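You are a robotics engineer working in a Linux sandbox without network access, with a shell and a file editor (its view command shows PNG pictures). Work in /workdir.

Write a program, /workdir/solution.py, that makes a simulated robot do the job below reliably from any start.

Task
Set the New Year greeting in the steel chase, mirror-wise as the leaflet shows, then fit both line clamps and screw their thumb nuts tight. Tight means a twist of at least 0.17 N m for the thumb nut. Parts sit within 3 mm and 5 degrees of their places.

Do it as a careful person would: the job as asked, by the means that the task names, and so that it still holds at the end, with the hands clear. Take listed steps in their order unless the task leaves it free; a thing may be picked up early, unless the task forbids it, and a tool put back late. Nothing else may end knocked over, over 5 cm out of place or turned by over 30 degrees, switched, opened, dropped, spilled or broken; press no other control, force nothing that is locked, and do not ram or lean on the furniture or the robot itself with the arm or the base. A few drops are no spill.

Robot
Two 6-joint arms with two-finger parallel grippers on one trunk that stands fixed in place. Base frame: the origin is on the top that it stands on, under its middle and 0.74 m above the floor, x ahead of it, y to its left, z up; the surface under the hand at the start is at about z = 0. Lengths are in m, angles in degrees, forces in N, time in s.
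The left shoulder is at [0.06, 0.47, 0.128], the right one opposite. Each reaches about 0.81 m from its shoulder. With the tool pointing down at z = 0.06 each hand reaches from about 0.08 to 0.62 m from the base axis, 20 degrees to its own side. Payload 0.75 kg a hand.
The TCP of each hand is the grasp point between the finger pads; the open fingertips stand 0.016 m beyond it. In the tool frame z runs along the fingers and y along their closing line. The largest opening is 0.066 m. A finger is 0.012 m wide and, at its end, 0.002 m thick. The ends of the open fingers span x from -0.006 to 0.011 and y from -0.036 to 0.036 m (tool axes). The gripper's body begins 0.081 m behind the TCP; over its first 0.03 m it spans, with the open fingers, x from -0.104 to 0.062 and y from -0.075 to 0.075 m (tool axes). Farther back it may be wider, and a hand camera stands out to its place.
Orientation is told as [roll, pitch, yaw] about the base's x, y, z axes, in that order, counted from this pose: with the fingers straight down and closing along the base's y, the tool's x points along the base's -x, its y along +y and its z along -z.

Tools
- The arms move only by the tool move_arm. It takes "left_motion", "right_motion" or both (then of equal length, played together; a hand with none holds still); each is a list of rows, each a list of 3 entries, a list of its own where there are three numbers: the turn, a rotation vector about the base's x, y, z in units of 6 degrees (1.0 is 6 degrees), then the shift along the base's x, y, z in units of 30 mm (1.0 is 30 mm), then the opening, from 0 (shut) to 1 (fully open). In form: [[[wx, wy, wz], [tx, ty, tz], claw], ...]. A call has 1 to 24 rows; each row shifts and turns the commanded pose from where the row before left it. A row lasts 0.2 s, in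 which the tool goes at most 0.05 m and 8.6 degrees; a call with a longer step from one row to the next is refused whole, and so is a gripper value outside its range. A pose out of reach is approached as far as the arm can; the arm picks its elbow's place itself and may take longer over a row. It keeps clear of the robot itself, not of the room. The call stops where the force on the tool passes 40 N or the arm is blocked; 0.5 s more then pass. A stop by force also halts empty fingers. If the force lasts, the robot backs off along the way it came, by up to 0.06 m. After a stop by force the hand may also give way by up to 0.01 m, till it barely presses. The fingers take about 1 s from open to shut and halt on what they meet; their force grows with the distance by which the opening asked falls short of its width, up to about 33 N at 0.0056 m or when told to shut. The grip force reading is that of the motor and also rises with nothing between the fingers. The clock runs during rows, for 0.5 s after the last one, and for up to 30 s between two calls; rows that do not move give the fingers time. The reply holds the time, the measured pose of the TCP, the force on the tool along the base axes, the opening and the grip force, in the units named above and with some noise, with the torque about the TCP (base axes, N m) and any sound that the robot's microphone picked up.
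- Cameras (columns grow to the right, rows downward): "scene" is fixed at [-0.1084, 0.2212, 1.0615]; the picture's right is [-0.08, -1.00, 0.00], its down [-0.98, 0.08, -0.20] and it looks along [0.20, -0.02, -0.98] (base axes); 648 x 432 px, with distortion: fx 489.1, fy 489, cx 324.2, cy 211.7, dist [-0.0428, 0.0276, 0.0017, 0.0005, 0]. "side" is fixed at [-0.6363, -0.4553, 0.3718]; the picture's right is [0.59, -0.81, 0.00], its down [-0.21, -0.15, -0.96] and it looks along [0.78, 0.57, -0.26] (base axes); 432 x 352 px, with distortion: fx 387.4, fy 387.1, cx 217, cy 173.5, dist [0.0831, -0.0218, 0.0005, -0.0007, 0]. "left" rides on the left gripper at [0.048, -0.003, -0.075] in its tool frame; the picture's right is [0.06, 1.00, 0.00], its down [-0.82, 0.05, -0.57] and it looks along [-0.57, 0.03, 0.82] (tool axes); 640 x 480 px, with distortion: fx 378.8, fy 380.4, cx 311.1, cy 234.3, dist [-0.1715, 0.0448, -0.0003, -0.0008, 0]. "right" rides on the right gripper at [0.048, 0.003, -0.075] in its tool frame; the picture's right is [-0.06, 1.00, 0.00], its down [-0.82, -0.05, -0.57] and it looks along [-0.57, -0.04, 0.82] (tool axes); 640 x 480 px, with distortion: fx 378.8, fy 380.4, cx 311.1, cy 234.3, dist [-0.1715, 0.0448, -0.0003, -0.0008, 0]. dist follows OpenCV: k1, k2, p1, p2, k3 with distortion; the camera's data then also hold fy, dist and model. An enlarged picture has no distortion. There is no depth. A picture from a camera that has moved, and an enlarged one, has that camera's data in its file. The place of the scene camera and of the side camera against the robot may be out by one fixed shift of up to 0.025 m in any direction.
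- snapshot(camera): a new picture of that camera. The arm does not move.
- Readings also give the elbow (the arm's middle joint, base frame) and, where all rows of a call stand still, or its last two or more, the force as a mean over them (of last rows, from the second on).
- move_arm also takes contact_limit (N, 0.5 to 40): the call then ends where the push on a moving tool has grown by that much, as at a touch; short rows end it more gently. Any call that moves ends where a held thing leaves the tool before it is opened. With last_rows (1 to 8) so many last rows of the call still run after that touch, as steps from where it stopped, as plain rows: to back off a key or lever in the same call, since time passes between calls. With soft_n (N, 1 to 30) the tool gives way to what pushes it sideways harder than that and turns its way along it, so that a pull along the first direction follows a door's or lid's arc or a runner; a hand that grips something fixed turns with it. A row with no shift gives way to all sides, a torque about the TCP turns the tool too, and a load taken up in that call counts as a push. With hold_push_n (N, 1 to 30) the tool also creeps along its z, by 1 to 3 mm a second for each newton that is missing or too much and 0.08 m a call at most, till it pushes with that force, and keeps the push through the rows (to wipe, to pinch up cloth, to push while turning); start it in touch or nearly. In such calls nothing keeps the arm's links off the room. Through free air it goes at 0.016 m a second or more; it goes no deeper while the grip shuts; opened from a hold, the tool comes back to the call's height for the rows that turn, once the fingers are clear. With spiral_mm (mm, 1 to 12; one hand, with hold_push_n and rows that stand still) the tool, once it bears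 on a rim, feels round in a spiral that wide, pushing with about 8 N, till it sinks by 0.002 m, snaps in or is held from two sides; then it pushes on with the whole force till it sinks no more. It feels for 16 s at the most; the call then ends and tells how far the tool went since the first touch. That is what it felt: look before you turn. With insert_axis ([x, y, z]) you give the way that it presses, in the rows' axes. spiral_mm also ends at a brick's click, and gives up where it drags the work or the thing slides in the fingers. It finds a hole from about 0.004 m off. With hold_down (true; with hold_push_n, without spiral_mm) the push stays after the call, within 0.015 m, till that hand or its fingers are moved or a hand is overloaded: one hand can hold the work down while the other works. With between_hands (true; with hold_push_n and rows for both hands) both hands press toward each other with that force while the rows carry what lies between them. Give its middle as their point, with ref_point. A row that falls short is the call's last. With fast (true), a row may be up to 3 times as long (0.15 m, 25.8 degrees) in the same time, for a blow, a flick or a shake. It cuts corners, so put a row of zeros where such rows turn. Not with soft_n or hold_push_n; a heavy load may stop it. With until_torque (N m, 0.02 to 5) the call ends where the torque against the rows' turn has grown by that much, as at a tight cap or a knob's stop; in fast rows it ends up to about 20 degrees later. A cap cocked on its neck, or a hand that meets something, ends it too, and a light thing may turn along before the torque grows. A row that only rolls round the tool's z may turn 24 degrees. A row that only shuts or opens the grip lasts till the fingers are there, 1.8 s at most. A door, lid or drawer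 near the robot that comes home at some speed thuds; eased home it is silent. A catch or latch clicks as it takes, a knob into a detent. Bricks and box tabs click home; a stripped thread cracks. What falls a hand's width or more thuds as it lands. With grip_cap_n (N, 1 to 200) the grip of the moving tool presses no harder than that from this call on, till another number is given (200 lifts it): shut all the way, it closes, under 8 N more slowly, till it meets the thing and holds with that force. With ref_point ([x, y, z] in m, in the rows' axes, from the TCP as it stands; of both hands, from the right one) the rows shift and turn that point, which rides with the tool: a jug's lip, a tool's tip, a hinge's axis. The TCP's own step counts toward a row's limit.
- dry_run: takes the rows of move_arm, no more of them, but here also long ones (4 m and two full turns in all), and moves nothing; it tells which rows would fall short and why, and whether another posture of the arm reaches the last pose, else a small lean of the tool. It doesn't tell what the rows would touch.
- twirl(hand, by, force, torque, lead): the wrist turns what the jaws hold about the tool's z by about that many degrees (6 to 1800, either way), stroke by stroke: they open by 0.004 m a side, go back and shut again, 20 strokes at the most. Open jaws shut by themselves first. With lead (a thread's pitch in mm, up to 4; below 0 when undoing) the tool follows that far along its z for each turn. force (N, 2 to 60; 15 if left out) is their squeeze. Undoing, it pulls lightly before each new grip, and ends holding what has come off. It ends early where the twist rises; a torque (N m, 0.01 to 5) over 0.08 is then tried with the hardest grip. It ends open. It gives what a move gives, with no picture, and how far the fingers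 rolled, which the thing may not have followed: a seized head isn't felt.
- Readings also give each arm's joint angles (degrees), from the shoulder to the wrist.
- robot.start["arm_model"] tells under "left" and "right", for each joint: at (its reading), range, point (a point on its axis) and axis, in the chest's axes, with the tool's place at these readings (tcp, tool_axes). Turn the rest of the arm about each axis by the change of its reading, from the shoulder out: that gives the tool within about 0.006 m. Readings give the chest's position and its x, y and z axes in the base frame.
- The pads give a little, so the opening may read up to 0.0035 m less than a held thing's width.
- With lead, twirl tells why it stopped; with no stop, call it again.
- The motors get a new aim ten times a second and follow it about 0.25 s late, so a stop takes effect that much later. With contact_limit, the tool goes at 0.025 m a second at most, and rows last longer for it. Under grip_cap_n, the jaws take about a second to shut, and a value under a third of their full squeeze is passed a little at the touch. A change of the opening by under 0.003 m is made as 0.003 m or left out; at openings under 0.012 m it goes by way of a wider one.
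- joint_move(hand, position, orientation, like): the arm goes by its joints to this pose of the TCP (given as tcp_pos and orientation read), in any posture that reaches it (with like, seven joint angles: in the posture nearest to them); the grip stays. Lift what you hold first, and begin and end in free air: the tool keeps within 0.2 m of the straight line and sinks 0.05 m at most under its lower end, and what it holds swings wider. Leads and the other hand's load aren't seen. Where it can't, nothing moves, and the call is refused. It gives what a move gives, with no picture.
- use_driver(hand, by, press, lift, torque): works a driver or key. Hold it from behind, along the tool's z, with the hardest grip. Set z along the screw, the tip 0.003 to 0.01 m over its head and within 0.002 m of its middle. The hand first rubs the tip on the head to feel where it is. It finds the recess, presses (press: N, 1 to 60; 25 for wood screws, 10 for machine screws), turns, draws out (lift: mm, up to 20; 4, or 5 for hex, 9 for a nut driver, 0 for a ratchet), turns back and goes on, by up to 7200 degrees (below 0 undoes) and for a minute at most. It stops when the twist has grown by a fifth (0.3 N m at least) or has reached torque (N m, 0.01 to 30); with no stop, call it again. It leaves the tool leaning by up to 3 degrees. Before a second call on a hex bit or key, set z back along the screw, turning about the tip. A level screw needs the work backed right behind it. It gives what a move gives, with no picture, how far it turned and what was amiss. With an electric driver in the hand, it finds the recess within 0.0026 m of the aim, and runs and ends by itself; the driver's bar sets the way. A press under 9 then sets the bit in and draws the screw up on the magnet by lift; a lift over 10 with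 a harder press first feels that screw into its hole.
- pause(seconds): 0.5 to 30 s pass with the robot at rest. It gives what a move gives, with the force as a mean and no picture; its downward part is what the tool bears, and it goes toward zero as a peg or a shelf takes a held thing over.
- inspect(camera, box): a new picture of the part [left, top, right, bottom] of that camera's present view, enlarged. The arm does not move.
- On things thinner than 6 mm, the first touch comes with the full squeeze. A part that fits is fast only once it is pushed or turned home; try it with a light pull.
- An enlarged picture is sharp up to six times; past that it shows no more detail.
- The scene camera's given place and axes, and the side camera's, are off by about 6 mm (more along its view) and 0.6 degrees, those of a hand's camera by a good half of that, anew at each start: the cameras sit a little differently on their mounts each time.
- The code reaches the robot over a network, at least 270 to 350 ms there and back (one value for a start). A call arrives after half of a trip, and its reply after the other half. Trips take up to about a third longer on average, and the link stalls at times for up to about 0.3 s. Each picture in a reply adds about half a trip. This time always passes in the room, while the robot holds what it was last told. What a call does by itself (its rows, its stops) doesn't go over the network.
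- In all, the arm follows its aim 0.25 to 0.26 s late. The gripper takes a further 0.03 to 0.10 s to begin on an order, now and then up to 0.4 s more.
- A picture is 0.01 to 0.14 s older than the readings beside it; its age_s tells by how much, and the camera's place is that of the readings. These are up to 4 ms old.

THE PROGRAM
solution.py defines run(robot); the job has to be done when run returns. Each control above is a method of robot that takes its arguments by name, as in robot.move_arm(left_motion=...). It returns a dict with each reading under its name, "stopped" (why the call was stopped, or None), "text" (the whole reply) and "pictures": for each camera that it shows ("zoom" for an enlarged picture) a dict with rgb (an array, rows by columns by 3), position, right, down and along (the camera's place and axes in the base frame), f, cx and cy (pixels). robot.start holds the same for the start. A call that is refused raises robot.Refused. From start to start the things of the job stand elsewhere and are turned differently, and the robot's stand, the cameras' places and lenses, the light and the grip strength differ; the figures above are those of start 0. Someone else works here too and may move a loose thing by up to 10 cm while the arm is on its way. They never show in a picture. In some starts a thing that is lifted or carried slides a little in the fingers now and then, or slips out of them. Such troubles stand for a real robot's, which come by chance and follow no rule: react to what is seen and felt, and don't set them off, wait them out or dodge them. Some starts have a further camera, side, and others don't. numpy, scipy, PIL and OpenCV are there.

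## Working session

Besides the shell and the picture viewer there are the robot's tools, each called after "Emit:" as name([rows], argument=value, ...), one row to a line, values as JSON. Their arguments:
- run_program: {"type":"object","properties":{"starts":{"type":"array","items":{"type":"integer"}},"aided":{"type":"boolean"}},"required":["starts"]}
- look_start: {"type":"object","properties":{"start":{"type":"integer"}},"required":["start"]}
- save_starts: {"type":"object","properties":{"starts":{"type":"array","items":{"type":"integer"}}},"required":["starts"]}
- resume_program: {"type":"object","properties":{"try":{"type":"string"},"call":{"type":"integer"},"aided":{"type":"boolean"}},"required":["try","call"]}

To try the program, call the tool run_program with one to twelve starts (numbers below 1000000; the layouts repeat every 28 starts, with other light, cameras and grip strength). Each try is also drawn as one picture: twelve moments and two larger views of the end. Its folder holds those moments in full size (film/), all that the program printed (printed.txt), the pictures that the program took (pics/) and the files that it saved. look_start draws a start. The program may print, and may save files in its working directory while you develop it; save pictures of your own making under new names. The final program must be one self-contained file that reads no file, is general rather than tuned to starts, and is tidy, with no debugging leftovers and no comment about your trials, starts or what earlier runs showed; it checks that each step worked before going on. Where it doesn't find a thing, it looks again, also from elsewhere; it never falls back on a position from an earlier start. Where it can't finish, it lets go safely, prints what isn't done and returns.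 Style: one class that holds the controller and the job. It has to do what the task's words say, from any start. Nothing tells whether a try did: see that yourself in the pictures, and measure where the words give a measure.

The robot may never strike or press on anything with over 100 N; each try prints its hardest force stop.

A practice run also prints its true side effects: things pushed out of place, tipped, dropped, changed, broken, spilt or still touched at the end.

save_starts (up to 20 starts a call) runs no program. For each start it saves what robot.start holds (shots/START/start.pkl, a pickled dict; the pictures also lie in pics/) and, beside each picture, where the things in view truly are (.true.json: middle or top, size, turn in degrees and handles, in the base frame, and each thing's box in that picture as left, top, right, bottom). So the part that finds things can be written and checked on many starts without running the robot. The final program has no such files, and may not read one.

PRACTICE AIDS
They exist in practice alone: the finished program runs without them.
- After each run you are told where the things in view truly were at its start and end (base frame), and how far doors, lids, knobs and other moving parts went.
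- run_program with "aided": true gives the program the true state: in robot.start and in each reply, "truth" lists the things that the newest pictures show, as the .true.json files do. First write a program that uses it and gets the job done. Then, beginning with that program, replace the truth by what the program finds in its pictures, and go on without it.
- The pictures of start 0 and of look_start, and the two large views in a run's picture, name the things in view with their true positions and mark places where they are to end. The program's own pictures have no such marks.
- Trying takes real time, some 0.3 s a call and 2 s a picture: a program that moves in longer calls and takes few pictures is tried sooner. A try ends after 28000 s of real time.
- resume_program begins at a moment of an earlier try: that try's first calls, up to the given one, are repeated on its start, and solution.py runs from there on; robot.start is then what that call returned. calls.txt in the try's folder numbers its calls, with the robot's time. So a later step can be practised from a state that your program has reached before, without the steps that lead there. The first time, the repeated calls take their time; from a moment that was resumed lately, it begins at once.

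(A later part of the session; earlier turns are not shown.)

```bash
cd /workdir; sed -n 330,700p src/c_job.py
```

```text
    def set_down(self, arm, pose):
        goal = pose @ invert(self.held(arm).pose.value)
        self.travel(arm, goal)
        self.descend(arm, goal, [25, 8])
        self.move(arm, shift(z=-1) @ goal, pace=3)
        self.release(arm, pose)
        self.rise(arm)

    def carry(self, option):
        self.pick(option.arm, option.thing, option.grasp)
        self.set_down(option.arm, option.target)

    # ------------------------------------------------------------------ pieces that have fallen

    def size_up(self, kind, place):
        """Look straight down on a stray piece, which shows its outline however it lies; gives it as a lump."""
        for _ in range(3):
            picture = self.best_view((shift(*place[:2], 65) @ turn("z", heading) @ shift(19) @ hand_pose(0, -20, (0, 0, 0)), 0)
                                     for heading in range(0, 360, 30))
            strays = picture and self.take_stock(picture, place, 30) + self.patches(picture, kind, place, 50)
            if not strays:
                return None
            stray = min(strays[::-1], key=lambda stray: distances(stray.pose[:3, 3], place[:2]) // 10)
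            place, before = stray.pose[:3, 3], place
            if distances(place, before[:2]) < 9:
                break
        pose = shift(*place[:2]) @ turn("z", bearing(stray.pose[:3, 0]))
        floor = max(self.surfaces(picture, self.unhidden(picture), shift(z=8) @ pose, (*stray.sides, 14)))
        lump = self.new_thing("lump", shift(z=floor) @ pose, spread(2, 3), (*stray.sides, 18.0))
        lump.piece, lump.settled = kind, False
        lump.picture = Record(**{**vars(picture), "place": self.camera(picture)})
        return lump

    def lump_grips(self, lump, side, heading, tilt):
        """Take a lump low down, where the picture shows clear ground for the fingers."""
        low = 2.5 if self.where(lump)[2, 3] > FELT + 1 else 4.0
        grasp = turn("z", side) @ shift(z=low + 5 * np.sin(abs(tilt) * DEGREE)) @ hand_pose(heading, tilt)
        goal, half, picture = self.where(lump) @ grasp, self.span(lump, grasp) / 2, lump.picture
        tips = [[(x, way * (half + y), TIP[2] - 5) for x in range(-3, 12, 2) for y in (4, 6, 8, 10)] for way in (-1, 1)]
        ground = sample(picture.image, project(picture, apply(invert(picture.place) @ goal, tips))) + 12
        cost = (min(np.log(ground).std(1).max() * 12, 3) + 3 * self.crowding(lump, grasp, self.where(lump))
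                + 3 * abs(self.fumbled @ goal[:3, 1]))
        return [Record(arm=arm, thing=lump, grasp=grasp, cost=cost) for arm in self.arms if half < 27]

    def removals(self, lump):
        """Ways to take a lump to an emptied place, lying across the arm's reach so that it is easy to turn."""
        places = self.free_places(self.where(lump)[:3, 3])
        for side, tilt in product((0, 90, 180, 270), (0, 15, -15, 30, -30)):
            for grip, place in product(self.lump_grips(lump, side, 0, tilt), places):
                across = bearing(place[:3, 3] - grip.arm.shoulder) + 90 * (lump.piece not in ("clamp", "nut"))
                cost = abs(tilt) / 10 + self.span(lump, grip.grasp) / 20
                cost += 2 * lump.settled * (distances(place[:3, 3], self.where(lump)[:2, 3]) < 20)
                for target in (place @ turn("z", across + swing) for swing in (0, 180)):
                    yield self.transfer(grip, target, cost + 3 * self.crowding(lump, grip.grasp, target))

    def blackness(self, lump, side):
        """How much black a type that lies in a tray shows on one side, as it does round its face."""
        pose = self.where(lump) @ turn("z", side)
        picture = self.best_view((pose @ turn("z", 180 + swing) @ shift(-back, 0, 65) @ DOWN, abs(swing) / 20 + cost)
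                                 for swing in (0, 25, -25) for back, cost in ((70, 0), (35, 1)))
        if not picture:
            return .1
        length, width = np.roll(lump.size[:2], side // 90)
        end = np.dstack(np.meshgrid(length / 2, np.linspace(-.35, .35, 15) * width, np.linspace(0, 18, 19)))
        colours = sample(picture.image, project(picture, apply(invert(self.camera(picture)) @ pose, end.reshape(1, -1, 3))))[0]
        dark = colours.max(1) < .5 * np.percentile(colours[:, 0], 95) + 25
        return np.mean(dark & ~is_felt(colours) & ~has_colour(lump.piece, colours))

    def tops(self, lump):
        """The sides of a lump that may come up, as angles from its length."""
        if lump.piece not in GLYPHS:
            return (0, 180) if lump.piece == "space" else (90, 270)
        shares = {}
        for side in (0, 180, 90, 270):
            if max(shares.values(), default=0) < .22:
                shares[side] = self.blackness(lump, side)
        return [side for side, share in shares.items() if share > max(shares.values()) - .05]

    def turnings(self, lump):
        """Ways to tip a lump over its lower edge, with the hand leaning one way first and then the other."""
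        for side in self.tops(lump):
            edge = shift(np.roll(lump.size[:2], side // 90)[0] / 2) @ turn("z", -side)
            for heading, tilt, by in ((0, -35, 79), (0, -30, 72), (180, 43, 79), (180, 40, 72)):
                for grip, swing in product(self.lump_grips(lump, side, heading, tilt), range(0, 360, 30)):
                    target = self.where(lump) @ turn("z", swing) @ shift(7) @ turn("y", -by) @ edge
                    yield self.transfer(grip, target, (79 - by) / 4 + 3 * self.crowding(lump, grip.grasp, target))

    def rescue(self, kind, place):
        """Take a stray piece to an emptied place in a tray, and turn it there until it stands upright."""
        for moves in range(8):
            lump = self.size_up(kind, place)
            if not lump:
                return
            lump.settled = moves > 0
            option = lump.settled and self.best(self.turnings(lump)) or self.best(self.removals(lump))
            if option:
                self.carry(option)
            self.lose(lump)
            if not option:
                return
            place = option.target[:3, 3]

    # ------------------------------------------------------------------ putting in place

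    def holding(self, arm, place):
        """The tool's pose that brings what it holds to a place in the chase."""
        return self.where(self.chase) @ place @ invert(self.held(arm).pose.value)

    def sight_held(self, arm):
        """Measure the chase and the piece in the fingers, which may have slid."""
        picture, thing = self.look(arm), self.held(arm)
        self.loosen(thing, spread((.2, .05, .2), (.1, .4, .1)))
        expected = self.expect(arm, thing)[0]
        scores = self.search(picture, self.unhidden(picture, self.top(thing)), expected, thing.kind, 10, (-4, 0, 4), .7)
        (score, place), middle = self.peaks(*scores, .7, 1)[0], len(scores[0]) // 2
        if score < scores[0][middle - 1:middle + 2, middle - 1:middle + 2].max() + .08:
            seen = self.track(picture, thing)
        else:
            self.loosen(thing, spread((3, .2, 3), (.5, 6, .5)))
            seen = self.track(picture, thing, 10, (-4, 0, 4))
        self.sight_chase(picture)
        return seen

    def thread(self, arm, place, edge, depth):
        """Lower the held piece toward `place` till its foot is `depth` below an edge, feeling for the way in."""
        thing = self.held(arm)
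        self.move(arm, self.holding(arm, shift(z=edge - 5.5 - place[2, 3]) @ place), pace=3)
        if self.in_chase(thing)[2, 3] > edge - depth:
            felt = self.play(arm, [arm.aim] * 2, hold_push_n=4, spiral_mm=3, insert_axis=[0, 0, -1])
            if not felt["stopped"]:
                arm.goal = self.tool(arm)
                self.start_afresh(arm)
            if self.in_chase(thing)[2, 3] > edge - depth:
                raise self.Setback(f"the {thing.kind} does not go in")

    def approach(self, arm, place, clear):
        """Carry the held piece to `clear` millimetres above a place in the chase."""
        self.travel(arm, self.holding(arm, place))
        for height in (clear + 18, clear + 6):
            self.descend(arm, self.holding(arm, place), [height])
            self.sight_held(arm)
        self.descend(arm, self.holding(arm, place), [clear])

    def line_end(self, step):
        """How far the part of a line that is set before a step reaches, counted toward its closed end."""
        if not step.before:
            return SLOT_END
        return step.line.way * self.in_chase(step.before.thing)[0, 3] - step.before.thing.size[0] / 2

    def set_type(self, arm, step):
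        """Lower a type into the slot behind its neighbour and slide it up to its place."""
        thing, way = step.thing, step.line.way
        short = max(way * step.place[0, 3] + thing.size[0] / 2 - self.line_end(step), 0) + 5
        entry = shift(-way * short) @ step.place
        self.approach(arm, entry, CHASE_TOP - SLOT_FLOOR + 4)
        self.thread(arm, entry, CHASE_TOP, 2.5)
        push = 0.0
        for _ in range(5):
            self.move(arm, self.holding(arm, shift(way * push) @ step.place), pace=2.5)
            short = way * (step.place - self.in_chase(thing))[0, 3]
            if short < .5 or push >= 7:
                break
            push = min(push + short, 7)
        self.release(arm, shift(self.in_chase(thing)[0, 3], step.line.y, SLOT_FLOOR), self.chase)

    def fit_clamp(self, arm, step):
        """Thread a clamp over its stud and lower it into the slot, which is tighter than the hole.

        Leaning toward an outer corner and drawn that way against the stud, its foot is over the slot's middle.
        """
        def leaning(side, pull, height):
            return (step.place @ shift(CLAMP_HOLE + pull, side * pull, height - SLOT_FLOOR)
                    @ turn("y", 2.3) @ turn("x", -2.3 * side) @ shift(-CLAMP_HOLE))

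        self.approach(arm, leaning(0, 0, SLOT_FLOOR), STUD_TOP - SLOT_FLOOR + 4)
        self.thread(arm, leaning(0, 0, SLOT_FLOOR), STUD_TOP, 3)
        for side in (1, -1):
            if self.in_chase(step.thing)[2, 3] > CHASE_TOP - 1.8:
                self.move(arm, *[self.holding(arm, leaning(side, 2, height))
                                 for height in (CHASE_TOP + 5, SLOT_FLOOR + 2)], pace=2)
        if self.in_chase(step.thing)[2, 3] > CHASE_TOP - 1.8:
            self.thread(arm, step.place, CHASE_TOP, 1.8)
        self.move(arm, self.holding(arm, shift(z=.5) @ step.place), pace=1)
        self.release(arm, step.place, self.chase)

    def start_nut(self, arm, step):
        """Put a nut on its stud and give it its first turn."""
        place = self.destination(arm, step, invert(step.thing.pose.value))
        self.approach(arm, place, STUD_TOP - NUT_START + 4)
        self.thread(arm, place, STUD_TOP, 1.8)
        self.sight_held(arm)
        if np.linalg.norm((self.in_chase(step.thing) - place)[:3, 3]) > 2:
            raise self.Setback("the nut does not sit on its stud")
        self.restart(step.thing, shift(z=-.4) @ place, spread((.3, .3, 1), (1, 1, .1)), self.chase)
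        self.roll(arm, STROKE / 2)
        self.grip(arm, arm.opening + 12)

    def check(self, arm, step):
        """See that a piece that has just been let go sits in its place; the next type will close a small gap."""
        thing = step.thing
        self.move(arm, shift(z=32) @ arm.goal)
        picture = self.look(arm)
        self.sight_chase(picture)
        if not (self.track(picture, thing) or self.track(picture, thing, 4, (-3, 0, 3))):
            self.move(arm, shift(z=20) @ arm.goal)
            if not self.track(self.look(arm), thing, 4, (-3, 0, 3)):
                self.confirm(arm, thing)
                self.restart(thing, self.in_chase(thing), spread(.5, .5), self.chase)
        follower = next((other.kind for other in self.steps if other.before is step), None)
        along = {"clamp": 1.5, None: 2.5}.get(follower, 8)
        if (np.abs(pose_step(invert(step.place) @ self.in_chase(thing))) > spread((along, 1.5, 2), 4)).any():
            raise self.Setback(f"the {step.kind} does not sit in its place")

    # ------------------------------------------------------------------ screwing

    def roll(self, arm, degrees):
        """Turn a gripped nut down along its thread; tells whether it met resistance."""
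        poses = [arm.aim @ turn("z", degrees * part) @ shift(z=PITCH * degrees * part / 360)
                 for part in np.linspace(0, 1, int(degrees / 14) + 2)[1:]]
        stopped = self.play(arm, poses, until_torque=.13)["stopped"]
        arm.goal = self.tool(arm)
        return bool(stopped)

    def take_nut(self, arm, step, heading, inset):
        """Grip a nut on its stud, `inset` farther onto the pads than the tool's axis, clear of the clamp."""
        nut = step.thing

        def goal():
            foot = self.where(nut)[:3, 3]
            tips = max(foot[2] + 2, NUT_SEAT + 3)
            return (shift(*foot[:2], tips + TIP[2]) @ turn("z", bearing(foot - arm.shoulder) + heading)
                    @ DOWN @ shift(-inset))

        arm.claw = nut.size[0] + 11
        if np.linalg.norm((self.tool(arm) - goal())[:2, 3]) > 10:
            self.travel(arm, goal())
        self.move(arm, shift(z=goal()[2, 3] + 24 - arm.goal[2, 3]) @ arm.goal)
        self.jump(arm, shift(z=24) @ goal())
        self.descend(arm, goal(), [10])
        picture = self.look(arm)
        self.sight_chase(picture)
        self.loosen(nut, spread((.05, .05, .7), .05))
        if not self.track(picture, nut, 4):
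            self.confirm(arm, nut)
            raise self.Setback("the nut is not on its stud")
        self.arrive(arm, goal(), (1.5, 2, 1.6))
        self.grip(arm, 0)
        if abs(arm.opening - nut.size[0]) > 3:
            raise self.Setback("the fingers did not take the nut squarely")

    def wring(self, arm, inset):
        """Turn on in small steps till the nut is well over tight or the pads slip; gives the greatest twist."""
        twists = []
        for _ in range(24):
            aim = arm.aim @ shift(inset) @ turn("z", 4) @ shift(-inset)
            reply = self.play(arm, [aim] * 4)
            twists.append(-np.dot(reply[arm.name + "_ft_torque"], arm.reading[:3, 2]))
            if twists[-1] > NUT_TORQUE + .15 or max(twists[:-10], default=0) > NUT_TORQUE:
                break
        arm.goal = self.tool(arm)
        return max(twists)

    def screw_nut(self, step):
        """Run a nut down stroke by stroke, then tighten it; the last twist is always a forward one."""
        nut, seated = step.thing, False
        arm = min(self.arms, key=lambda arm: self.strain(arm, self.where(nut) @ turn(
            "z", bearing(self.where(nut)[:3, 3] - arm.shoulder) - bearing(self.where(nut)[:3, 0])) @ DOWN) + arm.parked)
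        for _ in range(16):
            self.take_nut(arm, step, 50 if seated else STROKE / 2, 3.0 if seated else .5)
            low = self.in_chase(nut)[2, 3] < NUT_SEAT + 1.5
            if seated:
                tight, seated = low and self.wring(arm, 3.0) > NUT_TORQUE + .07, False
            else:
                tight, seated = False, self.roll(arm, STROKE) and low
                nut.pose.value = shift(z=0 if seated else -PITCH * STROKE / 360) @ nut.pose.value
            self.grip(arm, nut.size[0] + 11)
            if tight:
                return
        raise self.Setback("the nut does not come tight")

    # ------------------------------------------------------------------ the job

    def carry_out(self, step):
        if not (step.kind == "nut" and step.thing and step.thing.carrier is self.chase):
            arm = next((arm for arm in self.arms if self.held(arm)), None) or self.fetch(step)
            step.thing.misses += 1
            if step.thing.misses > 3:
                self.set_down(arm, step.thing.origin)
                raise self.Setback(f"the {step.kind} needs a new grip")
            {"clamp": self.fit_clamp, "nut": self.start_nut}.get(step.kind, self.set_type)(arm, step)
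        if step.kind == "nut":
            self.screw_nut(step)
        else:
            self.check(arm, step)

    def recover(self):
        """Get both hands into free air, with nothing in them but a piece that is on its way to the chase."""
        for arm in self.arms:
            thing = self.held(arm)
            if thing and arm.opening < 6:
                self.lose(thing)
            elif thing and all(step.thing is not thing for step in self.steps):
                self.set_down(arm, thing.origin)
            elif not thing and not arm.claw:
                self.grip(arm, arm.opening + 11)
            self.rise(arm)
        for thing in self.loose():
            if thing.kind == "lump":
                self.lose(thing)

    def persist(self, action, *arguments):
        """Do something, starting it anew after each setback, up to a limit."""
        setback = None
        for _ in range(10):
            try:
                if setback:
                    self.recover()
                return action(*arguments)
            except (self.Setback, self.robot.Refused) as reason:
                if setback and str(reason) == str(setback) and "to be found" in str(reason):
                    break
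                setback = reason
        raise self.Setback(str(setback))

    def prepare(self):
        self.find_chase()
        for arm in self.arms:
            if not arm.calibrated and not self.close_in(arm):
                raise self.Setback(f"the {arm.name} hand's camera does not see the chase")
        self.survey()

    def withdraw(self):
        """Put down whatever is still held and take both hands away."""
        for arm in self.arms:
            if self.held(arm):
                self.set_down(arm, self.held(arm).origin)
        for arm in sorted(self.arms, key=lambda arm: arm.parked):
            self.park(arm)

    def run(self):
        try:
            self.persist(self.prepare)
            for step in self.steps[self.done:]:
                self.persist(self.carry_out, step)
                self.done += 1
            print("The greeting is set, both clamps are fitted and both nuts are tight.")
        except self.Setback as reason:
            print(f"Stopped, because {reason}. Not done:",
                  ", ".join(f"{step.kind} of line {step.number}" for step in self.steps[self.done:]))
            self.persist(self.recover)
        self.persist(self.withdraw)
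```

```bash
cd /workdir; cat dev/tail2.py dev/exp15.py dev/build.sh dev/n.sh dev/show.py; ls runs | tail -8
```

```text
# ======================= dev only
import pickle, json, time, traceback, glob, os
np.set_printoptions(precision=1, suppress=True, linewidth=200)
RESUME=None
LIMIT=10
NOTES=[];SPY=None;FITS=[];SETBACKS=[];SAVES={};DEPTHS=[0]
def note(*a):
    NOTES.append(f'[{SPY.n} {SPY.t:.0f}s] '+' '.join(str(x) for x in a))
def six(T):
    v=pose_step(T); v[3:]/=DEGREE; return v
class Spy:
    def __init__(s, robot):
        s.r=robot; s.start=robot.start; s.Refused=robot.Refused; s.log={}; s.t=0; s.n=RESUME[1] if RESUME else 0; s.last=s.start; s.truth=s.start.get('truth'); s.pics=[]; s.truths={}
    def __getattr__(s, name):
        def call(**kw):
            s.n+=1
            try: r=getattr(s.r,name)(**kw)
            except s.Refused as e:
                s.log[s.n]=(name,kw,e.args); note('REFUSED',name,e); raise
            s.t=r.get('time_s',s.t)
            if 'left_opening' in r: s.last=r
            if name=='snapshot': s.pics.append(s.n); s.truth=r.get('truth'); s.truths[s.n]=s.truth
            s.log[s.n]=(name,kw,{k:v for k,v in r.items() if k not in('pictures','truth','text')})
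            if r.get('stopped'): note('STOP',r['stopped'][:90])
            odd=[l[:200] for l in r.get('text','').split('\n') if not l.startswith(('left_','right_','chest','time_s','taken','stopped','every row')) and 'joints allow' not in l and l]
            if odd: note('TEXT',[o[:110] for o in odd])
            return r
        return call
NAMES={'blank':'space','h':'H','a':'A','p':'P','y':'Y','star':'star','two':'2','nought':'0','seven':'7','line':'clamp','steel':'chase'}
def truth_list(T):
    out=[]
    for t in T or []:
        w=t['name'].split();k=NAMES.get(w[0]) or NAMES.get(w[1],t['name'])
        out.append((k,shift(*np.array(t['centre'])*1e3)@turn('z',t['yaw']),t.get('tilt',0)))
    return out
def near_truth(p):
    T=[(distances(q[:3,3],p[:2]),k,q[:3,3],t) for k,q,t in truth_list(SPY.truth) if k!='chase']
    return 'true {1} {2} tilt {3}'.format(*min(T,key=lambda x:x[0])) if T else ''
class Dev(Typesetter):
    class Setback(Exception):
        def __init__(s,*a):
            super().__init__(*a); note('SETBACK',*a); SETBACKS.append(f'{SPY.n}:{str(a[0])[:50]}')
    def fit(self, picture, mask, shape, seen, expected, covariance, spans):
        f=super().fit(picture, mask, shape, seen, expected, covariance, spans)
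        kind=[k for k,v in self.shapes.items() if v is shape]
        self.lastfit=f;self.lastlike=1
        if spans[0]!=4: FITS.append(dict(call=getattr(picture,'call',0),kind=kind[0] if kind else 'fingers',start=seen,expected=expected,cov=covariance,seen=f.seen,share=f.share,shown=f.shown,surprise=f.surprise,spans=spans,op=picture.arm.opening if picture.arm else 0,mask=cv2.imencode('.png',(mask*255).astype(np.uint8))[1]))
        return f
    def likeness(self,*a):
        self.lastlike=super().likeness(*a); return self.lastlike
    def look(self, arm):
        p=super().look(arm); p.call=SPY.n; FITS.append(dict(call=p.call,kind='camera',arm=arm.name,tool=self.tool(arm),seat=arm.seat.value,op=arm.opening,chase=self.where(self.chase))); return p
    def track(self, picture, thing, *a, **k):
        g=super().track(picture, thing, *a, **k); f=self.lastfit
        note('   track',thing.kind,'held' if thing.carrier is picture.arm else '','OK' if g else 'FAIL',f'sh {f.share:.2f} vis {f.shown:.2f} like {self.lastlike:.2f} surp {f.surprise:.1f}',f.step/spread(1,1))
        return g
    def track_fingers(self,p):
        g=super().track_fingers(p); note('   fingers',g,p.arm.seat.value[:3,3]); return g
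    def spot(self,p,c,r):
        f=super().spot(p,c,r); note('   spot',np.array(c[:2]),r,' '.join(f'{x.kind}:{x.merit:.2f}@{x.pose[0,3]:.0f},{x.pose[1,3]:.0f},{x.pose[2,3]:.0f}/{bearing(x.pose[:3,0]):.0f}' for x in f)); return f
    def best(self,options):
        o=super().best(options)
        if not o: note(' NO PLAN')
        elif hasattr(o,'thing'): note(' plan',o.arm.name,o.thing.kind,f'cost {o.cost:.1f} head {bearing(-o.grasp[:3,0]):.0f} tilt {np.degrees(np.arcsin(o.grasp[2,0])):.0f}',o.poses[0][:2,3],*(('->',o.target[:3,3],'J',*[np.degrees(self.joints_for(o.arm,p))[3:].round() for p in o.poses]) if o.thing.kind=='lump' else ()))
        return o
    def size_up(self,kind,place):
        l=super().size_up(kind,place);note(' LUMP',kind,place[:2],*((six(self.where(l))[[0,1,2,5]],l.size[:2]) if l else ('none',)),near_truth(place));return l
    def blackness(self,l,side):
        b=super().blackness(l,side);note('  black',side,round(b,2));return b
    def state(self,tag,arm):
        th=self.held(arm);r=SPY.last;C=self.where(self.chase)
        note('  '+tag,six(self.in_chase(th)) if th else '','err',C[:3,:3].T@(self.tool(arm)-arm.goal)[:3,3],'F',C[:3,:3].T@r[arm.name+'_ft_force'],'op',round(arm.opening,1))
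    def pick(self,arm,thing,grasp):
        super().pick(arm,thing,grasp); note('  picked',(thing.pose.value-invert(grasp))[:3,3],'op',round(arm.opening,1),'N',SPY.last[arm.name+'_grip_force'])
    def arrive(self,arm,goal,*a):
        n=SPY.n
        try: super().arrive(arm,goal,*a)
        finally: note('  arrive',(invert(goal)@self.tool(arm))[:3,3],'calls',SPY.n-n)
    def approach(self,arm,*a):
        super().approach(arm,*a); self.state('above',arm)
    def thread(self,arm,*a):
        n=SPY.n
        try: super().thread(arm,*a)
        finally: self.state(f'sunk/{SPY.n-n}',arm)
    def release(self,arm,*a):
        self.state('release',arm); super().release(arm,*a)
    def check(self,arm,step):
        try: super().check(arm,step)
        finally:
            if step.thing: note('  PLACED',step.kind,six(invert(step.place)@self.in_chase(step.thing)),'chase',six(self.where(self.chase))[[0,1,5]])
    def roll(self,arm,deg):
        r=super().roll(arm,deg); note('  roll',r,'j',np.degrees(arm.joints[5]).round(),'T',round(-np.dot(SPY.last[arm.name+'_ft_torque'],arm.reading[:3,2]),2),'op',round(arm.opening,1)); return r
    def take_nut(self,arm,step,*a):
        super().take_nut(arm,step,*a); note('  NUT',self.in_chase(step.thing)[:3,3].round(1),'chase',six(self.where(self.chase))[[0,1,5]])
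    def wring(self,arm,*a):
        n=SPY.n;r=super().wring(arm,*a)
        note('  WRING',round(r,2),' '.join(f"{-np.dot(SPY.log[k][2][arm.name+'_ft_torque'],arm.reading[:3,2]):.2f}/{SPY.log[k][2][arm.name+'_opening']*1e3:.1f}" for k in range(n+1,SPY.n+1))); return r
    def save(self):
        SAVES[SPY.n]=pickle.dumps({k:v for k,v in vars(self).items() if k not in('robot','shapes','lastfit','prepare')})
    def carry_out(self,step):
        if len(SETBACKS)>LIMIT: raise RuntimeError('too many setbacks')
        self.save(); note('STEP',self.done,step.kind); super().carry_out(step)
    def screw_nut(self,step):
        self.save(); super().screw_nut(step)
def run(robot):
    global SPY
    SPY=Spy(robot); job=None; t0=time.process_time()
    try:
        if RESUME:
            job=Dev.__new__(Dev); vars(job).update(pickle.loads(pickle.load(open(f'/workdir/runs/{RESUME[0]}/log.pkl','rb'))['saves'][RESUME[1]]))
            job.robot=SPY; job.shapes={k:shape_of(k) for k in SIZES}; job.prepare=lambda:None
            for a in job.arms:
                if not hasattr(a,'mount'):
                    a.lag=np.zeros(6)
                    a.mount=invert(a.reading)@job.as_picture(SPY.snapshot(camera=a.name)['pictures'][a.name]).place
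        else: job=Dev(SPY)
        job.run()
    except Exception:
        note(traceback.format_exc()); print(traceback.format_exc()[-300:])
    SPY.snapshot(camera='scene')
    T=truth_list(SPY.truth);C=[p for k,p,_ in T if k=='chase']
    if C and job:
        C=C[0].copy();C[2,3]=0;worst=[]
        for s in job.steps[:-2]:
            E=[(np.linalg.norm((d:=invert(s.place@shift(z=SIZES[s.kind][2]/2))@invert(C)@p)[:3,3]),abs(wrap(bearing(d[:3,0]))),t) for k,p,t in T if k==s.kind]
            e=min(E) if E else (99,0,0); worst.append(e)
        note('TRUTH',' '.join(f'{s.kind}:{e[0]:.1f}/{e[1]:.0f}/{e[2]}' for s,e in zip(job.steps,worst)))
        print('worst',np.max(worst,0))
    open('notes.txt','w').write('\n'.join(NOTES)+'\n'); pickle.dump(dict(log=SPY.log,fits=FITS,pics=SPY.pics,saves=SAVES,truths=SPY.truths),open('log.pkl','wb'))
    print('cpu',round(time.process_time()-t0),'setbacks',SETBACKS[:12])
# forced drops inside the job: the first carry of chosen steps ends in a drop
LIMIT=25
_approach=Dev.approach
DROPPED=set()
def approach(self,arm,place,clear):
    rng=np.random.default_rng(int(abs(self.robot.start['left_tcp_pos'][0])*1e4)+self.done*7+int(abs(self.robot.start['pictures']['scene']['f'])*10))
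    if self.done in CHOSEN and self.done not in DROPPED:
        DROPPED.add(self.done);self.make_room(arm);self.rise(arm)
        goal=self.holding(arm,place);goal=shift(z=CARRY-goal[2,3])@goal
        P=self.path(arm,arm.aim,self.command_for(arm,goal),28)
        rows=[self.row(arm,difference(b,a)) for a,b in zip(P,P[1:])][:24]
        k=int(rng.uniform(.25,.95)*len(rows))
        for r in rows[k:]: r[2]=.5
        self.take_readings(self.robot.move_arm(**{arm.name+'_motion':rows}))
        arm.goal=self.tool(arm);arm.aim=P[len(rows)];note('DROP',self.held(arm).kind,k,len(rows))
        self.grip(arm,0)
    _approach(self,arm,place,clear)
Dev.approach=approach
CHOSEN={0,2,5,7,13}
_carry_out=Dev.carry_out
def carry_out(self,step):
    if self.done>=STOP_AT: raise RuntimeError('enough')
    _carry_out(self,step)
Dev.carry_out=carry_out
STOP_AT=4;CHOSEN={0,1,2,3}
#!/bin/bash
# build.sh [RUN CALL] : dev build (EXP=file appends an experiment);  build.sh final : clean build
cd /workdir
if [ "$1" = final ]; then cat src/a_head.py src/b_core.py src/c_job.py src/d_run.py > solution.py
else cat src/a_head.py src/b_core.py src/c_job.py dev/tail2.py $EXP > solution.py
  [ -n "$1" ] && sed -i "s/^RESUME=None/RESUME=('$1',$2)/" solution.py; fi
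python -m py_compile solution.py
#!/bin/bash
# n.sh RUN from to [width]
awk -F'[][ ]' -v a=$2 -v b=$3 '$2>=a && $2<=b' /workdir/runs/$1/notes.txt | cut -c1-${4:-170}
# show.py RUN cols width call[:kind] ... : pictures with fitted outlines, optionally cropped round the kind
import sys;sys.path.insert(0,'/workdir/dev')
from lib import *
R=Run(sys.argv[1]);ims=[]
for a in sys.argv[4:]:
    c,_,k=a.partition(':');c=int(c);p=R.pic(c);im=cv2.imread(R.files[c]);S=1;o=np.zeros(2)
    fs=[f for f in R.fits if f['call']==c and f['kind'] not in('camera','fingers')]
    if k:
        f=[f for f in fs if f['kind']==k.rstrip('-')][-1];px=project(p,apply(f['seen'],[(0,0,SIZES[f['kind']][2])]))[0]
        o=np.clip(px-(107,80),0,(640-214,480-160)).astype(int);S=3
        im=cv2.resize(im[o[1]:o[1]+160,o[0]:o[0]+214],None,fx=3,fy=3,interpolation=cv2.INTER_CUBIC)
    if not k.endswith('-'):
      for f in fs:
        for x in (project(p,apply(f['seen'],shape_of(f['kind']).points))-o+.5)*S-.5:
            if abs(x).max()<3000: cv2.circle(im,tuple(np.round(x).astype(int)),1,(0,0,255) if f['kind']!='chase' else (0,255,255),-1)
    cv2.putText(im,a,(5,20),0,.7,(255,0,255),2);ims.append(im)
mont(ims,int(sys.argv[2]),int(sys.argv[3]))
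027_start10
027_start31
027_start37
027_start38
027_start53
028_start0
028_start4
028_start54
```

```bash
cd /workdir; wc runs/028_start*/notes.txt; grep -nE "DROP|LUMP|black|PLAN|plan|Setback|SETBACK|STEP" runs/028_start0/notes.txt | cut -c1-220 | head -80
```

```text
  392  5170 33275 runs/028_start0/notes.txt
  329  4101 22657 runs/028_start4/notes.txt
  415  4536 29704 runs/028_start54/notes.txt
 1136 13807 85636 total
17:[68 101s] STEP 0 space
18:[72 110s]  plan right space cost 0.2 head 180 tilt 0 [ 129.5 -186.9]
25:[82 124s] DROP space 6 7
26:[83 126s] SETBACK the space slipped out
27:[83 126s] STEP 0 space
37:[128 201s]  LUMP space [224.4 106.5] none true Y [141. 223.  19.] tilt 0
63:[238 393s]  LUMP space [-175.9 -143.3] none true 7 [  31. -177.   19.] tilt 0
65:[243 399s]  LUMP space [-174.8 -254.3] none true 0 [  13. -280.   19.] tilt 0
140:[518 848s]  LUMP space [ 37.8 -16. ] none true space [161. -38.  17.] tilt 120
145:[538 885s]  LUMP space [ 29.5 -36.2] none true space [161. -38.  17.] tilt 120
177:[666 1104s]  LUMP space [-194.5  -64.1] none true 7 [  41. -206.   19.] tilt 0
213:[708 1131s]  NO PLAN
214:[708 1131s]  LUMP space [-75.8   0.8] none true 7 [  41. -206.   19.] tilt 0
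219:[722 1167s] SETBACK not to be found: space
220:[722 1167s] STEP 0 space
296:[976 1571s]  NO PLAN
297:[976 1571s]  LUMP space [ -6.2 -17. ] none true space [161. -38.  17.] tilt 120
335:[1139 1858s]  LUMP space [387.1 -84.7] none true space [161. -38.  17.] tilt 120
337:[1144 1863s]  LUMP space [400.4 -91.9] none true space [161. -38.  17.] tilt 120
380:[1288 2119s]  LUMP space [-176.5  -75.2] none true 7 [  41. -206.   19.] tilt 0
382:[1294 2132s]  LUMP space [-175.2 -186.8] none true 0 [  13. -280.   19.] tilt 0
387:[1309 2159s]  LUMP space [ -91.5 -406.3] none true 0 [  13. -280.   19.] tilt 0
389:[1310 2159s] SETBACK not to be found: space
390:[1310 2159s] SETBACK not to be found: space
```

```bash
cd /workdir; sed -n 1,145p runs/028_start0/notes.txt | cut -c1-190 | grep -v "TEXT" | awk 'NR<30 || /STOP|LUMP|SETB/ || (NR>100 && NR<140)' ; python - <<'E'
import pickle,numpy as np
L=pickle.load(open('/workdir/runs/028_start0/log.pkl','rb'))
last=None
for n,T in L['truths'].items():
    for t in T or []:
        if 'seven' in t['name']:
            c=np.round(np.array(t['centre'])*1e3)
            if last is None or np.abs(c-last).max()>1: print(n,c,t['yaw'])
            last=c
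E
```

```text
[9 14s]    fingers True [ 53.2  -2.3 -77.3]
[9 14s]    track chase  OK sh 0.92 vis 0.84 like 1.00 surp 1.0 [-6.7 -0.5 -0.4 -1.4 -0.7 -3.4]
[13 18s]    track chase  OK sh 0.87 vis 0.64 like 1.00 surp 1.1 [0.8 0.9 0.4 0.1 0.1 0. ]
[17 23s]    track chase  OK sh 0.94 vis 0.85 like 1.00 surp 1.2 [-0.3 -0.8  0.4 -0.2  0.  -0. ]
[24 36s]    fingers True [ 45.7   2.4 -70.9]
[24 36s]    track chase  OK sh 0.97 vis 0.87 like 1.00 surp 1.9 [-4.1 -1.9 -1.2  2.3  0.7  2.2]
[28 40s]    track chase  OK sh 0.98 vis 0.79 like 1.00 surp 0.9 [ 0.3 -0.   0.6  0.   0.2 -0. ]
[32 45s]    track chase  OK sh 0.97 vis 0.70 like 1.00 surp 1.1 [-0.5 -0.6  0.1 -0.   0.1  0.1]
[37 51s]    spot [ 130.5 -211.4] 90 clamp:0.97@173,-229,7/-100 2:0.84@119,-244,7/-100 space:0.41@128,-193,7/80
[41 56s]    spot [ 172. -264.] 90 clamp:0.97@173,-229,7/-100 nut:0.97@159,-304,7/0
[45 63s]    spot [  61.1 -280. ] 90 0:0.88@12,-277,7/79 R:0.85@61,-286,7/-100 2:0.80@119,-243,7/-101 V:0.79@21,-226,7/-100 star:0.77@70,-234,7/-100 space:0.38@129,-192,7/81
[49 69s]    spot [  16.7 -246.7] 90 0:0.88@12,-277,7/80 R:0.86@61,-285,7/-100 V:0.82@21,-225,7/-100 7:0.78@30,-174,7/-101
[53 75s]    spot [  66.7 -180. ] 90 P:0.87@79,-183,7/-100 2:0.85@119,-243,7/-100 V:0.84@20,-226,7/-100 7:0.82@29,-175,7/-100 star:0.78@70,-235,7/-100
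[57 82s]    spot [ 100. -320.] 90 clamp:0.96@173,-229,7/-100 nut:0.86@160,-304,7/-0 2:0.82@119,-244,7/-101 star:0.76@70,-235,7/-100 P:0.49@60,-287,7/-100
[64 95s]    spot [ 72.8 239.2] 90 nut:0.97@132,328,7/-0 P:0.86@31,318,7/-84 A:0.82@86,272,7/-84 6:0.82@92,219,7/-86 2:0.82@37,267,7/-84 star:0.76@81,323,7/-84 space:0.44@42,215,7/95
[68 101s]    spot [150. 260.] 90 nut:0.97@131,328,7/0 clamp:0.90@188,259,7/-84 H:0.82@180,333,7/96 Y:0.79@141,224,7/-84 A:0.78@86,271,7/-84 star:0.70@81,323,7/-84
[68 101s] STEP 0 space
[72 110s]  plan right space cost 0.2 head 180 tilt 0 [ 129.5 -186.9]
[75 114s]    spot [ 128.3 -193.4] 16 space:0.31@128,-193,7/81
[75 114s]    track space  OK sh 0.96 vis 1.00 like 1.00 surp 0.3 [ 0.3 -0.   1.   0.   0.   0.1]
[77 117s]    track space  OK sh 0.91 vis 1.00 like 1.00 surp 0.9 [ 0.5  0.2  1.  -0.   0.  -0.2]
[78 119s]   arrive [-0.1 -0.7 -0.1] calls 1
[79 119s]    track space  OK sh 0.95 vis 1.00 like 1.00 surp 0.6 [ 0.3 -0.   0.4 -0.   0.  -0.1]
[80 121s]   picked [-0.4  0.  -1.3] op 16.8 N 32.7
[82 124s] DROP space 6 7
[83 126s] SETBACK the space slipped out
[83 126s] STEP 0 space
[87 129s]    spot [175.1 -97.9] 90 
[91 135s]    spot [ 221.4 -130. ] 90 
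[128 201s]  LUMP space [224.4 106.5] none true Y [141. 223.  19.] tilt 0
[238 393s]  LUMP space [-175.9 -143.3] none true 7 [  31. -177.   19.] tilt 0
[243 399s]  LUMP space [-174.8 -254.3] none true 0 [  13. -280.   19.] tilt 0
[405 667s]    spot [300.  374.5] 90 
[409 673s]    spot [313.3 286.7] 90 
[416 687s]    spot [175.1 -97.9] 90 
[420 693s]    spot [ 141.9 -168.4] 90 clamp:0.98@173,-229,7/-100 P:0.84@79,-184,7/-100
[424 698s]    spot [ 115.6 -231.1] 90 clamp:0.98@173,-229,7/-100 nut:0.89@159,-304,7/-0 2:0.85@119,-244,7/-100 P:0.82@79,-185,7/-101 7:0.79@40,-204,7/-106 star:0.73@70,-235,7/-101
[428 705s]    spot [ 200. -220.] 90 nut:0.98@159,-305,7/0 clamp:0.97@173,-229,7/-100
[432 711s]    spot [232.4 -38.1] 90 space:0.26@173,-39,8/168
[436 717s]    spot [193.3 -26.7] 90 
[443 732s]    spot [240.  24.] 90 
[450 745s]    spot [260. -80.] 90 
[454 753s]    spot [  60. -160.] 90 P:0.88@79,-183,7/-100 7:0.80@40,-203,7/-105
[458 759s]    spot [  20.  -243.3] 90 0:0.90@12,-277,7/80 P:0.86@79,-183,7/-100 R:0.84@61,-286,7/-100 V:0.83@21,-225,7/-100 7:0.80@40,-203,7/-105 star:0.78@70,-234,7/-100
[462 765s]    spot [  20. -200.] 90 P:0.87@79,-183,7/-100 R:0.86@61,-286,7/-100 V:0.85@21,-226,7/-100 7:0.82@40,-203,7/-105 star:0.78@70,-234,7/-100
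[466 772s]    spot [  50.  -313.8] 90 R:0.83@61,-286,7/-100 2:0.83@119,-244,7/-101 0:0.72@13,-278,7/77 7:0.58@22,-229,7/30
[470 778s]    spot [ 148.6 -314.3] 90 nut:0.96@159,-304,7/-0 R:0.83@61,-287,7/-101 2:0.78@119,-245,7/-101 star:0.71@70,-236,7/-100
[474 786s]    spot [ 210. -270.] 90 nut:0.97@159,-305,7/0 clamp:0.96@172,-230,7/-100
[478 793s]    spot [ 255. -170.] 90 
[485 806s]    spot [320.   0.] 90 
[489 812s]    spot [211.1  84.4] 90 
[493 818s]    spot [106.  18.] 90 
[497 825s]    spot [ 37.8 -16. ] 30 
[513 842s]    spot [  9.4 -47.1] 30 
[518 848s]    spot [47.9 -7.6] 30 
[518 848s]  LUMP space [ 37.8 -16. ] none true space [161. -38.  17.] tilt 120
[523 858s]    spot [ 80.  -47.7] 90 
[527 864s]    spot [ 60.  -93.3] 90 P:0.86@79,-184,7/-100
[534 879s]    spot [120.  60.] 90 
[538 885s]    spot [ 29.5 -36.2] 30 
[538 885s]  LUMP space [ 29.5 -36.2] none true space [161. -38.  17.] tilt 120
5 [  31. -177.   19.] -100.0
250 [  41. -206.   19.] -105.0
```

View /workdir/runs/028_start0/film.png

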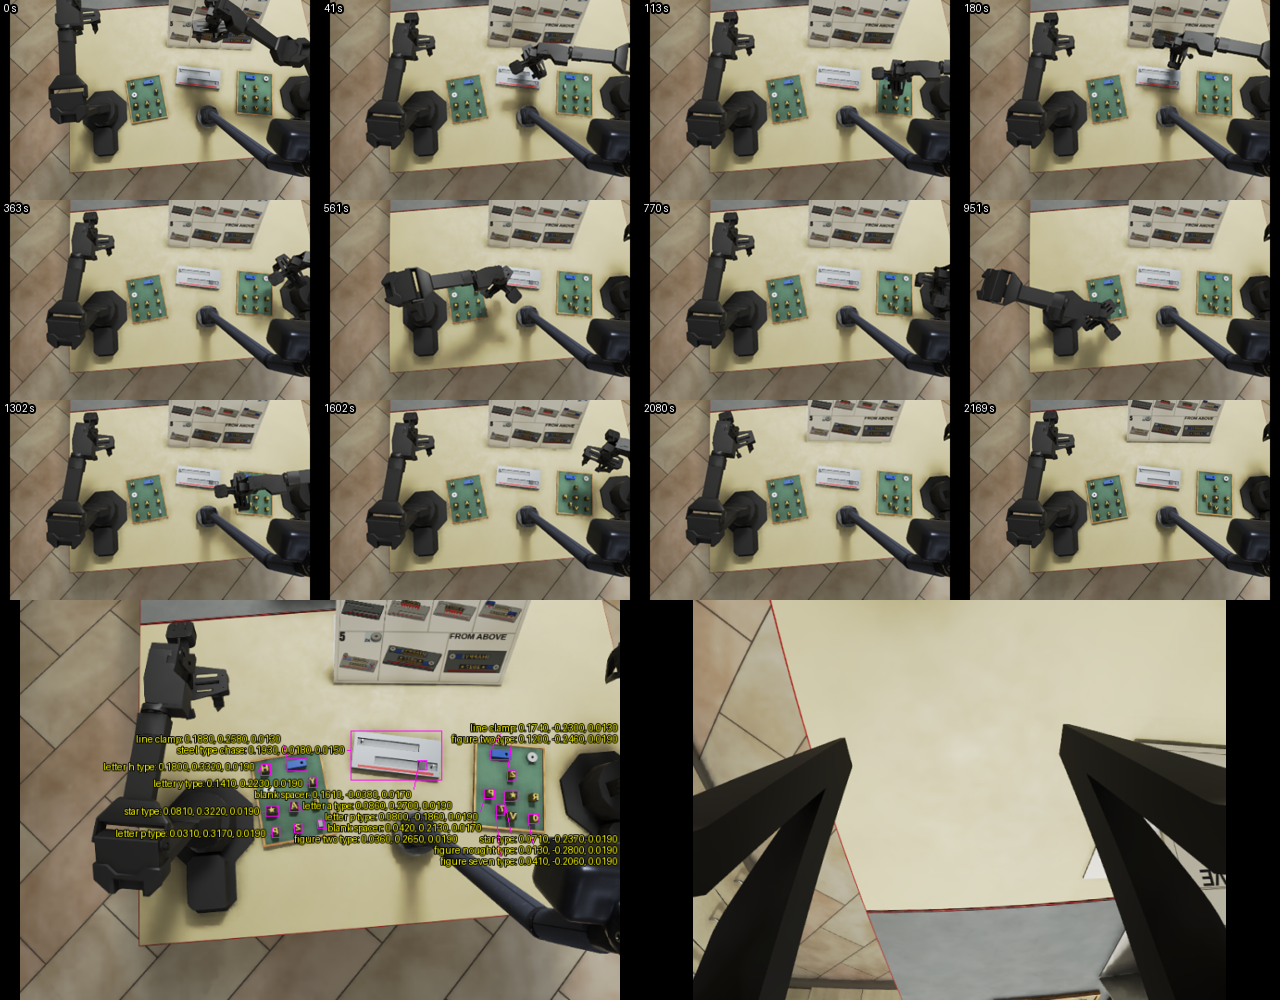

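```bash
cd /workdir; dev/n.sh 028_start0 225 256 200; python - <<'E'
import pickle,numpy as np
L=pickle.load(open('/workdir/runs/028_start0/log.pkl','rb'))
for n in range(232,252):
    name,kw,r=L['log'][n]
    if isinstance(r,dict) and 'right_tcp_pos' in r: print(n,name,r['right_tcp_pos'],r['right_orientation'],r['right_joint angles'],r['right_ft_force'],len(kw.get('right_motion',[])))
    else: print(n,name)
for n,T in L['truths'].items():
    if 200<n<260: print(n,[np.round(np.array(t['centre'])*1e3).tolist() for t in T or [] if 'seven' in t['name']])
E
tail -30 runs/028_start0/printed.txt; ls runs/028_start0
```

```text
[226 367s]    spot [  48. -376.] 90 
[230 375s]    spot [ -43.3 -190. ] 90 0:0.90@11,-277,7/80 V:0.85@20,-225,7/-100 7:0.76@30,-174,7/-101
[234 383s]    spot [ -80. -240.] 90 0:0.67@12,-276,7/80
[238 393s]    spot [-175.9 -143.3] 30 
[238 393s]  LUMP space [-175.9 -143.3] none true 7 [  31. -177.   19.] tilt 0
[243 399s]    spot [-174.8 -254.3] 30 
[243 399s]  LUMP space [-174.8 -254.3] none true 0 [  13. -280.   19.] tilt 0
[244 399s] TEXT ["right hand would fall short: row 1, 2 (row 1: the arm would meet the robot's body; short by 0.032 m and 13.0 d"]
[245 399s] TEXT ["right hand would fall short: row 1, 2 (row 1: the arm would meet the robot's body; short by 0.085 m and 33.0 d"]
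[250 408s]    spot [ 10. -60.] 90 
232 move_arm [0.0316, -0.2327, 0.1041] [-1.3, 2.1, -175.5] [98.6, -18.1, 0.0, 133.3, -2.5, 63.6, -84.9] [-0.7, -6.4, -0.2] 10
233 move_arm [0.032, -0.2323, 0.1042] [-1.3, 2.1, -175.4] [98.6, -18.0, 0.0, 133.3, -2.5, 63.6, -85.0] [-0.1, -1.4, -3.9] 2
234 snapshot
235 dry_run
236 move_arm [-0.1586, -0.1368, 0.0716] [2.5, 18.3, 4.3] [115.3, 9.1, 0.0, 111.7, 20.7, 51.8, 99.5] [-1.9, 4.4, 1.9] 24
237 move_arm [-0.1572, -0.1402, 0.062] [2.7, 18.1, 4.1] [115.5, 9.4, 0.0, 113.4, 20.9, 49.7, 99.2] [-0.6, 1.7, 4.9] 2
238 snapshot
239 dry_run
240 move_arm [-0.158, -0.1403, 0.0722] [2.8, 18.3, 4.3] [115.5, 8.4, 0.0, 112.6, 20.6, 51.4, 99.7] [0.3, -0.4, -5.6] 1
241 move_arm [-0.1573, -0.2508, 0.0721] [2.7, 18.7, 4.2] [125.5, -7.9, 0.0, 132.9, 20.9, 44.5, 108.0] [-4.2, 6.6, -0.2] 4
242 move_arm [-0.156, -0.2532, 0.0629] [2.6, 18.6, 4.3] [125.6, -7.1, 0.0, 134.2, 21.5, 42.8, 107.1] [-1.0, 0.2, 5.3] 2
243 snapshot
244 dry_run
245 dry_run
246 dry_run
247 move_arm [-0.1564, -0.2526, 0.0727] [2.8, 18.7, 4.1] [125.5, -8.4, 0.0, 133.4, 20.8, 44.5, 108.2] [-0.9, 0.4, -7.2] 1
248 move_arm [0.0212, -0.1634, 0.0983] [-1.9, 0.3, 100.0] [98.4, -3.5, 0.0, 119.9, -2.1, 63.9, -0.7] [-1.8, 8.2, -0.4] 16
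249 move_arm [0.0228, -0.1644, 0.1033] [-2.0, -1.1, 100.5] [98.2, -5.0, 0.0, 120.5, -2.2, 63.3, -1.3] [-1.2, 9.3, 0.9] 2
250 snapshot
251 move_arm [0.0243, -0.1637, 0.1281] [-2.1, -1.2, 100.4] [98.0, -6.9, 0.0, 117.5, -2.2, 68.3, -1.6] [-0.8, -0.6, -5.8] 2
205 [[31.0, -177.0, 19.0]]
209 [[31.0, -177.0, 19.0]]
213 [[31.0, -177.0, 19.0]]
217 [[31.0, -177.0, 19.0]]
221 [[31.0, -177.0, 19.0]]
226 [[31.0, -177.0, 19.0]]
230 [[31.0, -177.0, 19.0]]
234 [[31.0, -177.0, 19.0]]
238 [[31.0, -177.0, 19.0]]
243 [[31.0, -177.0, 19.0]]
250 [[41.0, -206.0, 19.0]]
257 [[41.0, -206.0, 19.0]]
Stopped, because not to be found: space. Not done: space of line 1, H of line 1, A of line 1, P of line 1, P of line 1, Y of line 1, space of line 1, star of line 2, 7 of line 2, 2 of line 2, 0 of line 2, 2 of line 2, star of line 2, clamp of line 1, clamp of line 2, nut of line 1, nut of line 2
worst [351. 162. 120.]
cpu 594 setbacks ['83:the space slipped out', '722:not to be found: space', '1310:not to be found: space', '1310:not to be found: space']
calls.txt
film
film.png
log.pkl
notes.txt
pics
printed.txt
solution.py
```

```bash
cd /workdir; python dev/show.py 028_start0 2 640 87 432 436 450; cat dev/lib.py dev/views.py dev/blob2.py | head -90
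```

```text
import sys,pickle,json,glob,os,numpy as np,cv2
exec(open('/workdir/src/a_head.py').read()+open('/workdir/src/b_core.py').read()+open('/workdir/src/c_job.py').read())
np.set_printoptions(precision=2,suppress=True,linewidth=220)
sys.path.insert(0,'/workdir/dev')
from mont import mont
def load_pic(f):
    d=json.load(open(f[:-4]+'.json')); d['rgb']=cv2.imread(f)[...,::-1].copy(); return d
class Run:
    def __init__(s,name):
        s.d='/workdir/runs/'+name; s.L=pickle.load(open(s.d+'/log.pkl','rb')); s.log=s.L['log']; s.fits=s.L['fits']
        if 'pics' in s.L:
            mine=sorted(glob.glob(s.d+'/pics/*.png'),key=lambda f:int(os.path.basename(f).split('_')[0]));s.files=dict(zip(s.L['pics'],mine[len(mine)-len(s.L['pics']):]));return
        mine=sorted(glob.glob(s.d+'/pics/*.png'),key=lambda f:int(os.path.basename(f).split('_')[0]))
        files=(s.L.get('files') or []);n=sum(l[0]=='snapshot' for l in s.log)-len(files);files=files+mine[len(mine)-n:]
        s.files=dict(zip([i+1 for i,l in enumerate(s.log) if l[0] in('snapshot','inspect')],files))
    def pic(s,call): return Typesetter.as_picture(load_pic(s.files[call]))
    def fit(s,call,kind): return [f for f in s.fits if f['call']==call and f['kind']==kind][-1]
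def flat(pic,plane,half,cell):
    im,_=Typesetter.overhead(pic,pic.clear,plane,int(half/cell),cell); return np.clip(im,0,255).astype(np.uint8)[...,::-1].copy()
def six(T):
    v=pose_step(T); v[3:]/=DEGREE; return v
import sys,re;sys.path.insert(0,'/workdir/dev')
from lib import *
V=[]
for d in sorted(glob.glob('runs/02[67]_start*')):
    R=Run(d[5:]);k=0
    for m in re.finditer(r'\[(\d+) \d+s\] VIEW (\S+) (\S+) (\S+) (\S+) (\S+) (\S+) (\S+) (\d+)',open(R.d+'/notes.txt').read()):
        c=int(m[1]);cam=[f for f in R.fits if f['call']==c and f['kind']=='camera'][0]
        V.append(dict(run=d[5:],s=d[7]+'/'+d[14:],call=c,file=R.files[c],kind=m[2],p=np.array(m.group(3,4,5),float),tilt=float(m[6]),centre=np.array(m.group(7,8),float),h=int(m[9]),cam=cam,plumb=cam['tool'][2,2]>-.97,truth=R.L['truths'][c]))
pickle.dump(V,open('tmp/views.pkl','wb'))
import sys;sys.path.insert(0,'/workdir/dev')
from lib import *
V=pickle.load(open('tmp/views.pkl','rb'));J={};last=None;bad=[];false=[]
NAMES={'blank':'space','line':'clamp','steel':'chase'}
for v in V:
    if v['run'] not in J:
        L=Run(v['run']).L;j=J[v['run']]=Typesetter.__new__(Typesetter);vars(j).update(pickle.loads(L['saves'][max(L['saves'])]))
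    j=J[v['run']];j.tool=lambda a:v['cam']['tool'];pic=Typesetter.as_picture(load_pic(v['file']),Record(opening=v['cam']['op'],seat=Record(value=v['cam']['seat'])))
    T=[(NAMES.get(t['name'].split()[0],'H'),np.array(t['centre'])*1e3) for t in v['truth']]
    for kind in('H','space','clamp'):
        P=j.patches(pic,kind,v['centre'],100 if v['h']>100 else 45,22)
        for q in P:
            if distances(q.pose[:3,3],[p[:2] for k,p in T if k==kind])>20: false.append((v,kind,q))
        if kind==(v['kind'] if v['kind'] not in GLYPHS else 'H') and 5<v['tilt']<175:
            P=sorted(P,key=lambda q:distances(q.pose[:3,3],v['p'][:2]))
            d=distances(P[0].pose[:3,3],v['p'][:2]) if P else 99
            if d>(3 if v['plumb'] else 12): bad.append((v,kind,d))
            elif v['plumb'] and '-v' in sys.argv: print(f"{v['kind']} {d:.1f} {P[0].length:.1f}x{P[0].width:.1f}",end='; ')
print('\nmissed',[(v['s'],v['kind'],'P' if v['plumb'] else v['h'],int(v['p'][2]),round(d)) for v,k,d in bad],'of',sum(5<v['tilt']<175 for v in V))
print('false',{k:sum(f[1]==k for f in false) for k in('H','space','clamp')},'in',len(V))
ims=[]
for v,kind,x in bad+false[::max(1,len(false)//20)]:
    c=v['p'] if np.isscalar(x) else x.pose[:3,3]
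    im=flat(Typesetter.as_picture(load_pic(v['file'])),invert(v['cam']['tool']@v['cam']['seat'])@shift(*c[:2],15),35,.6)[::-1].copy()
    cv2.putText(im,f"{v['s']} {kind} {'miss' if np.isscalar(x) else 'F'}",(2,12),0,.4,(255,0,255),1);ims.append(im)
while len(ims)%13: ims.append(ims[0]*0)
cv2.imwrite('tmp/m.png',np.vstack([np.hstack(ims[i:i+13]) for i in range(0,len(ims),13)]))
```

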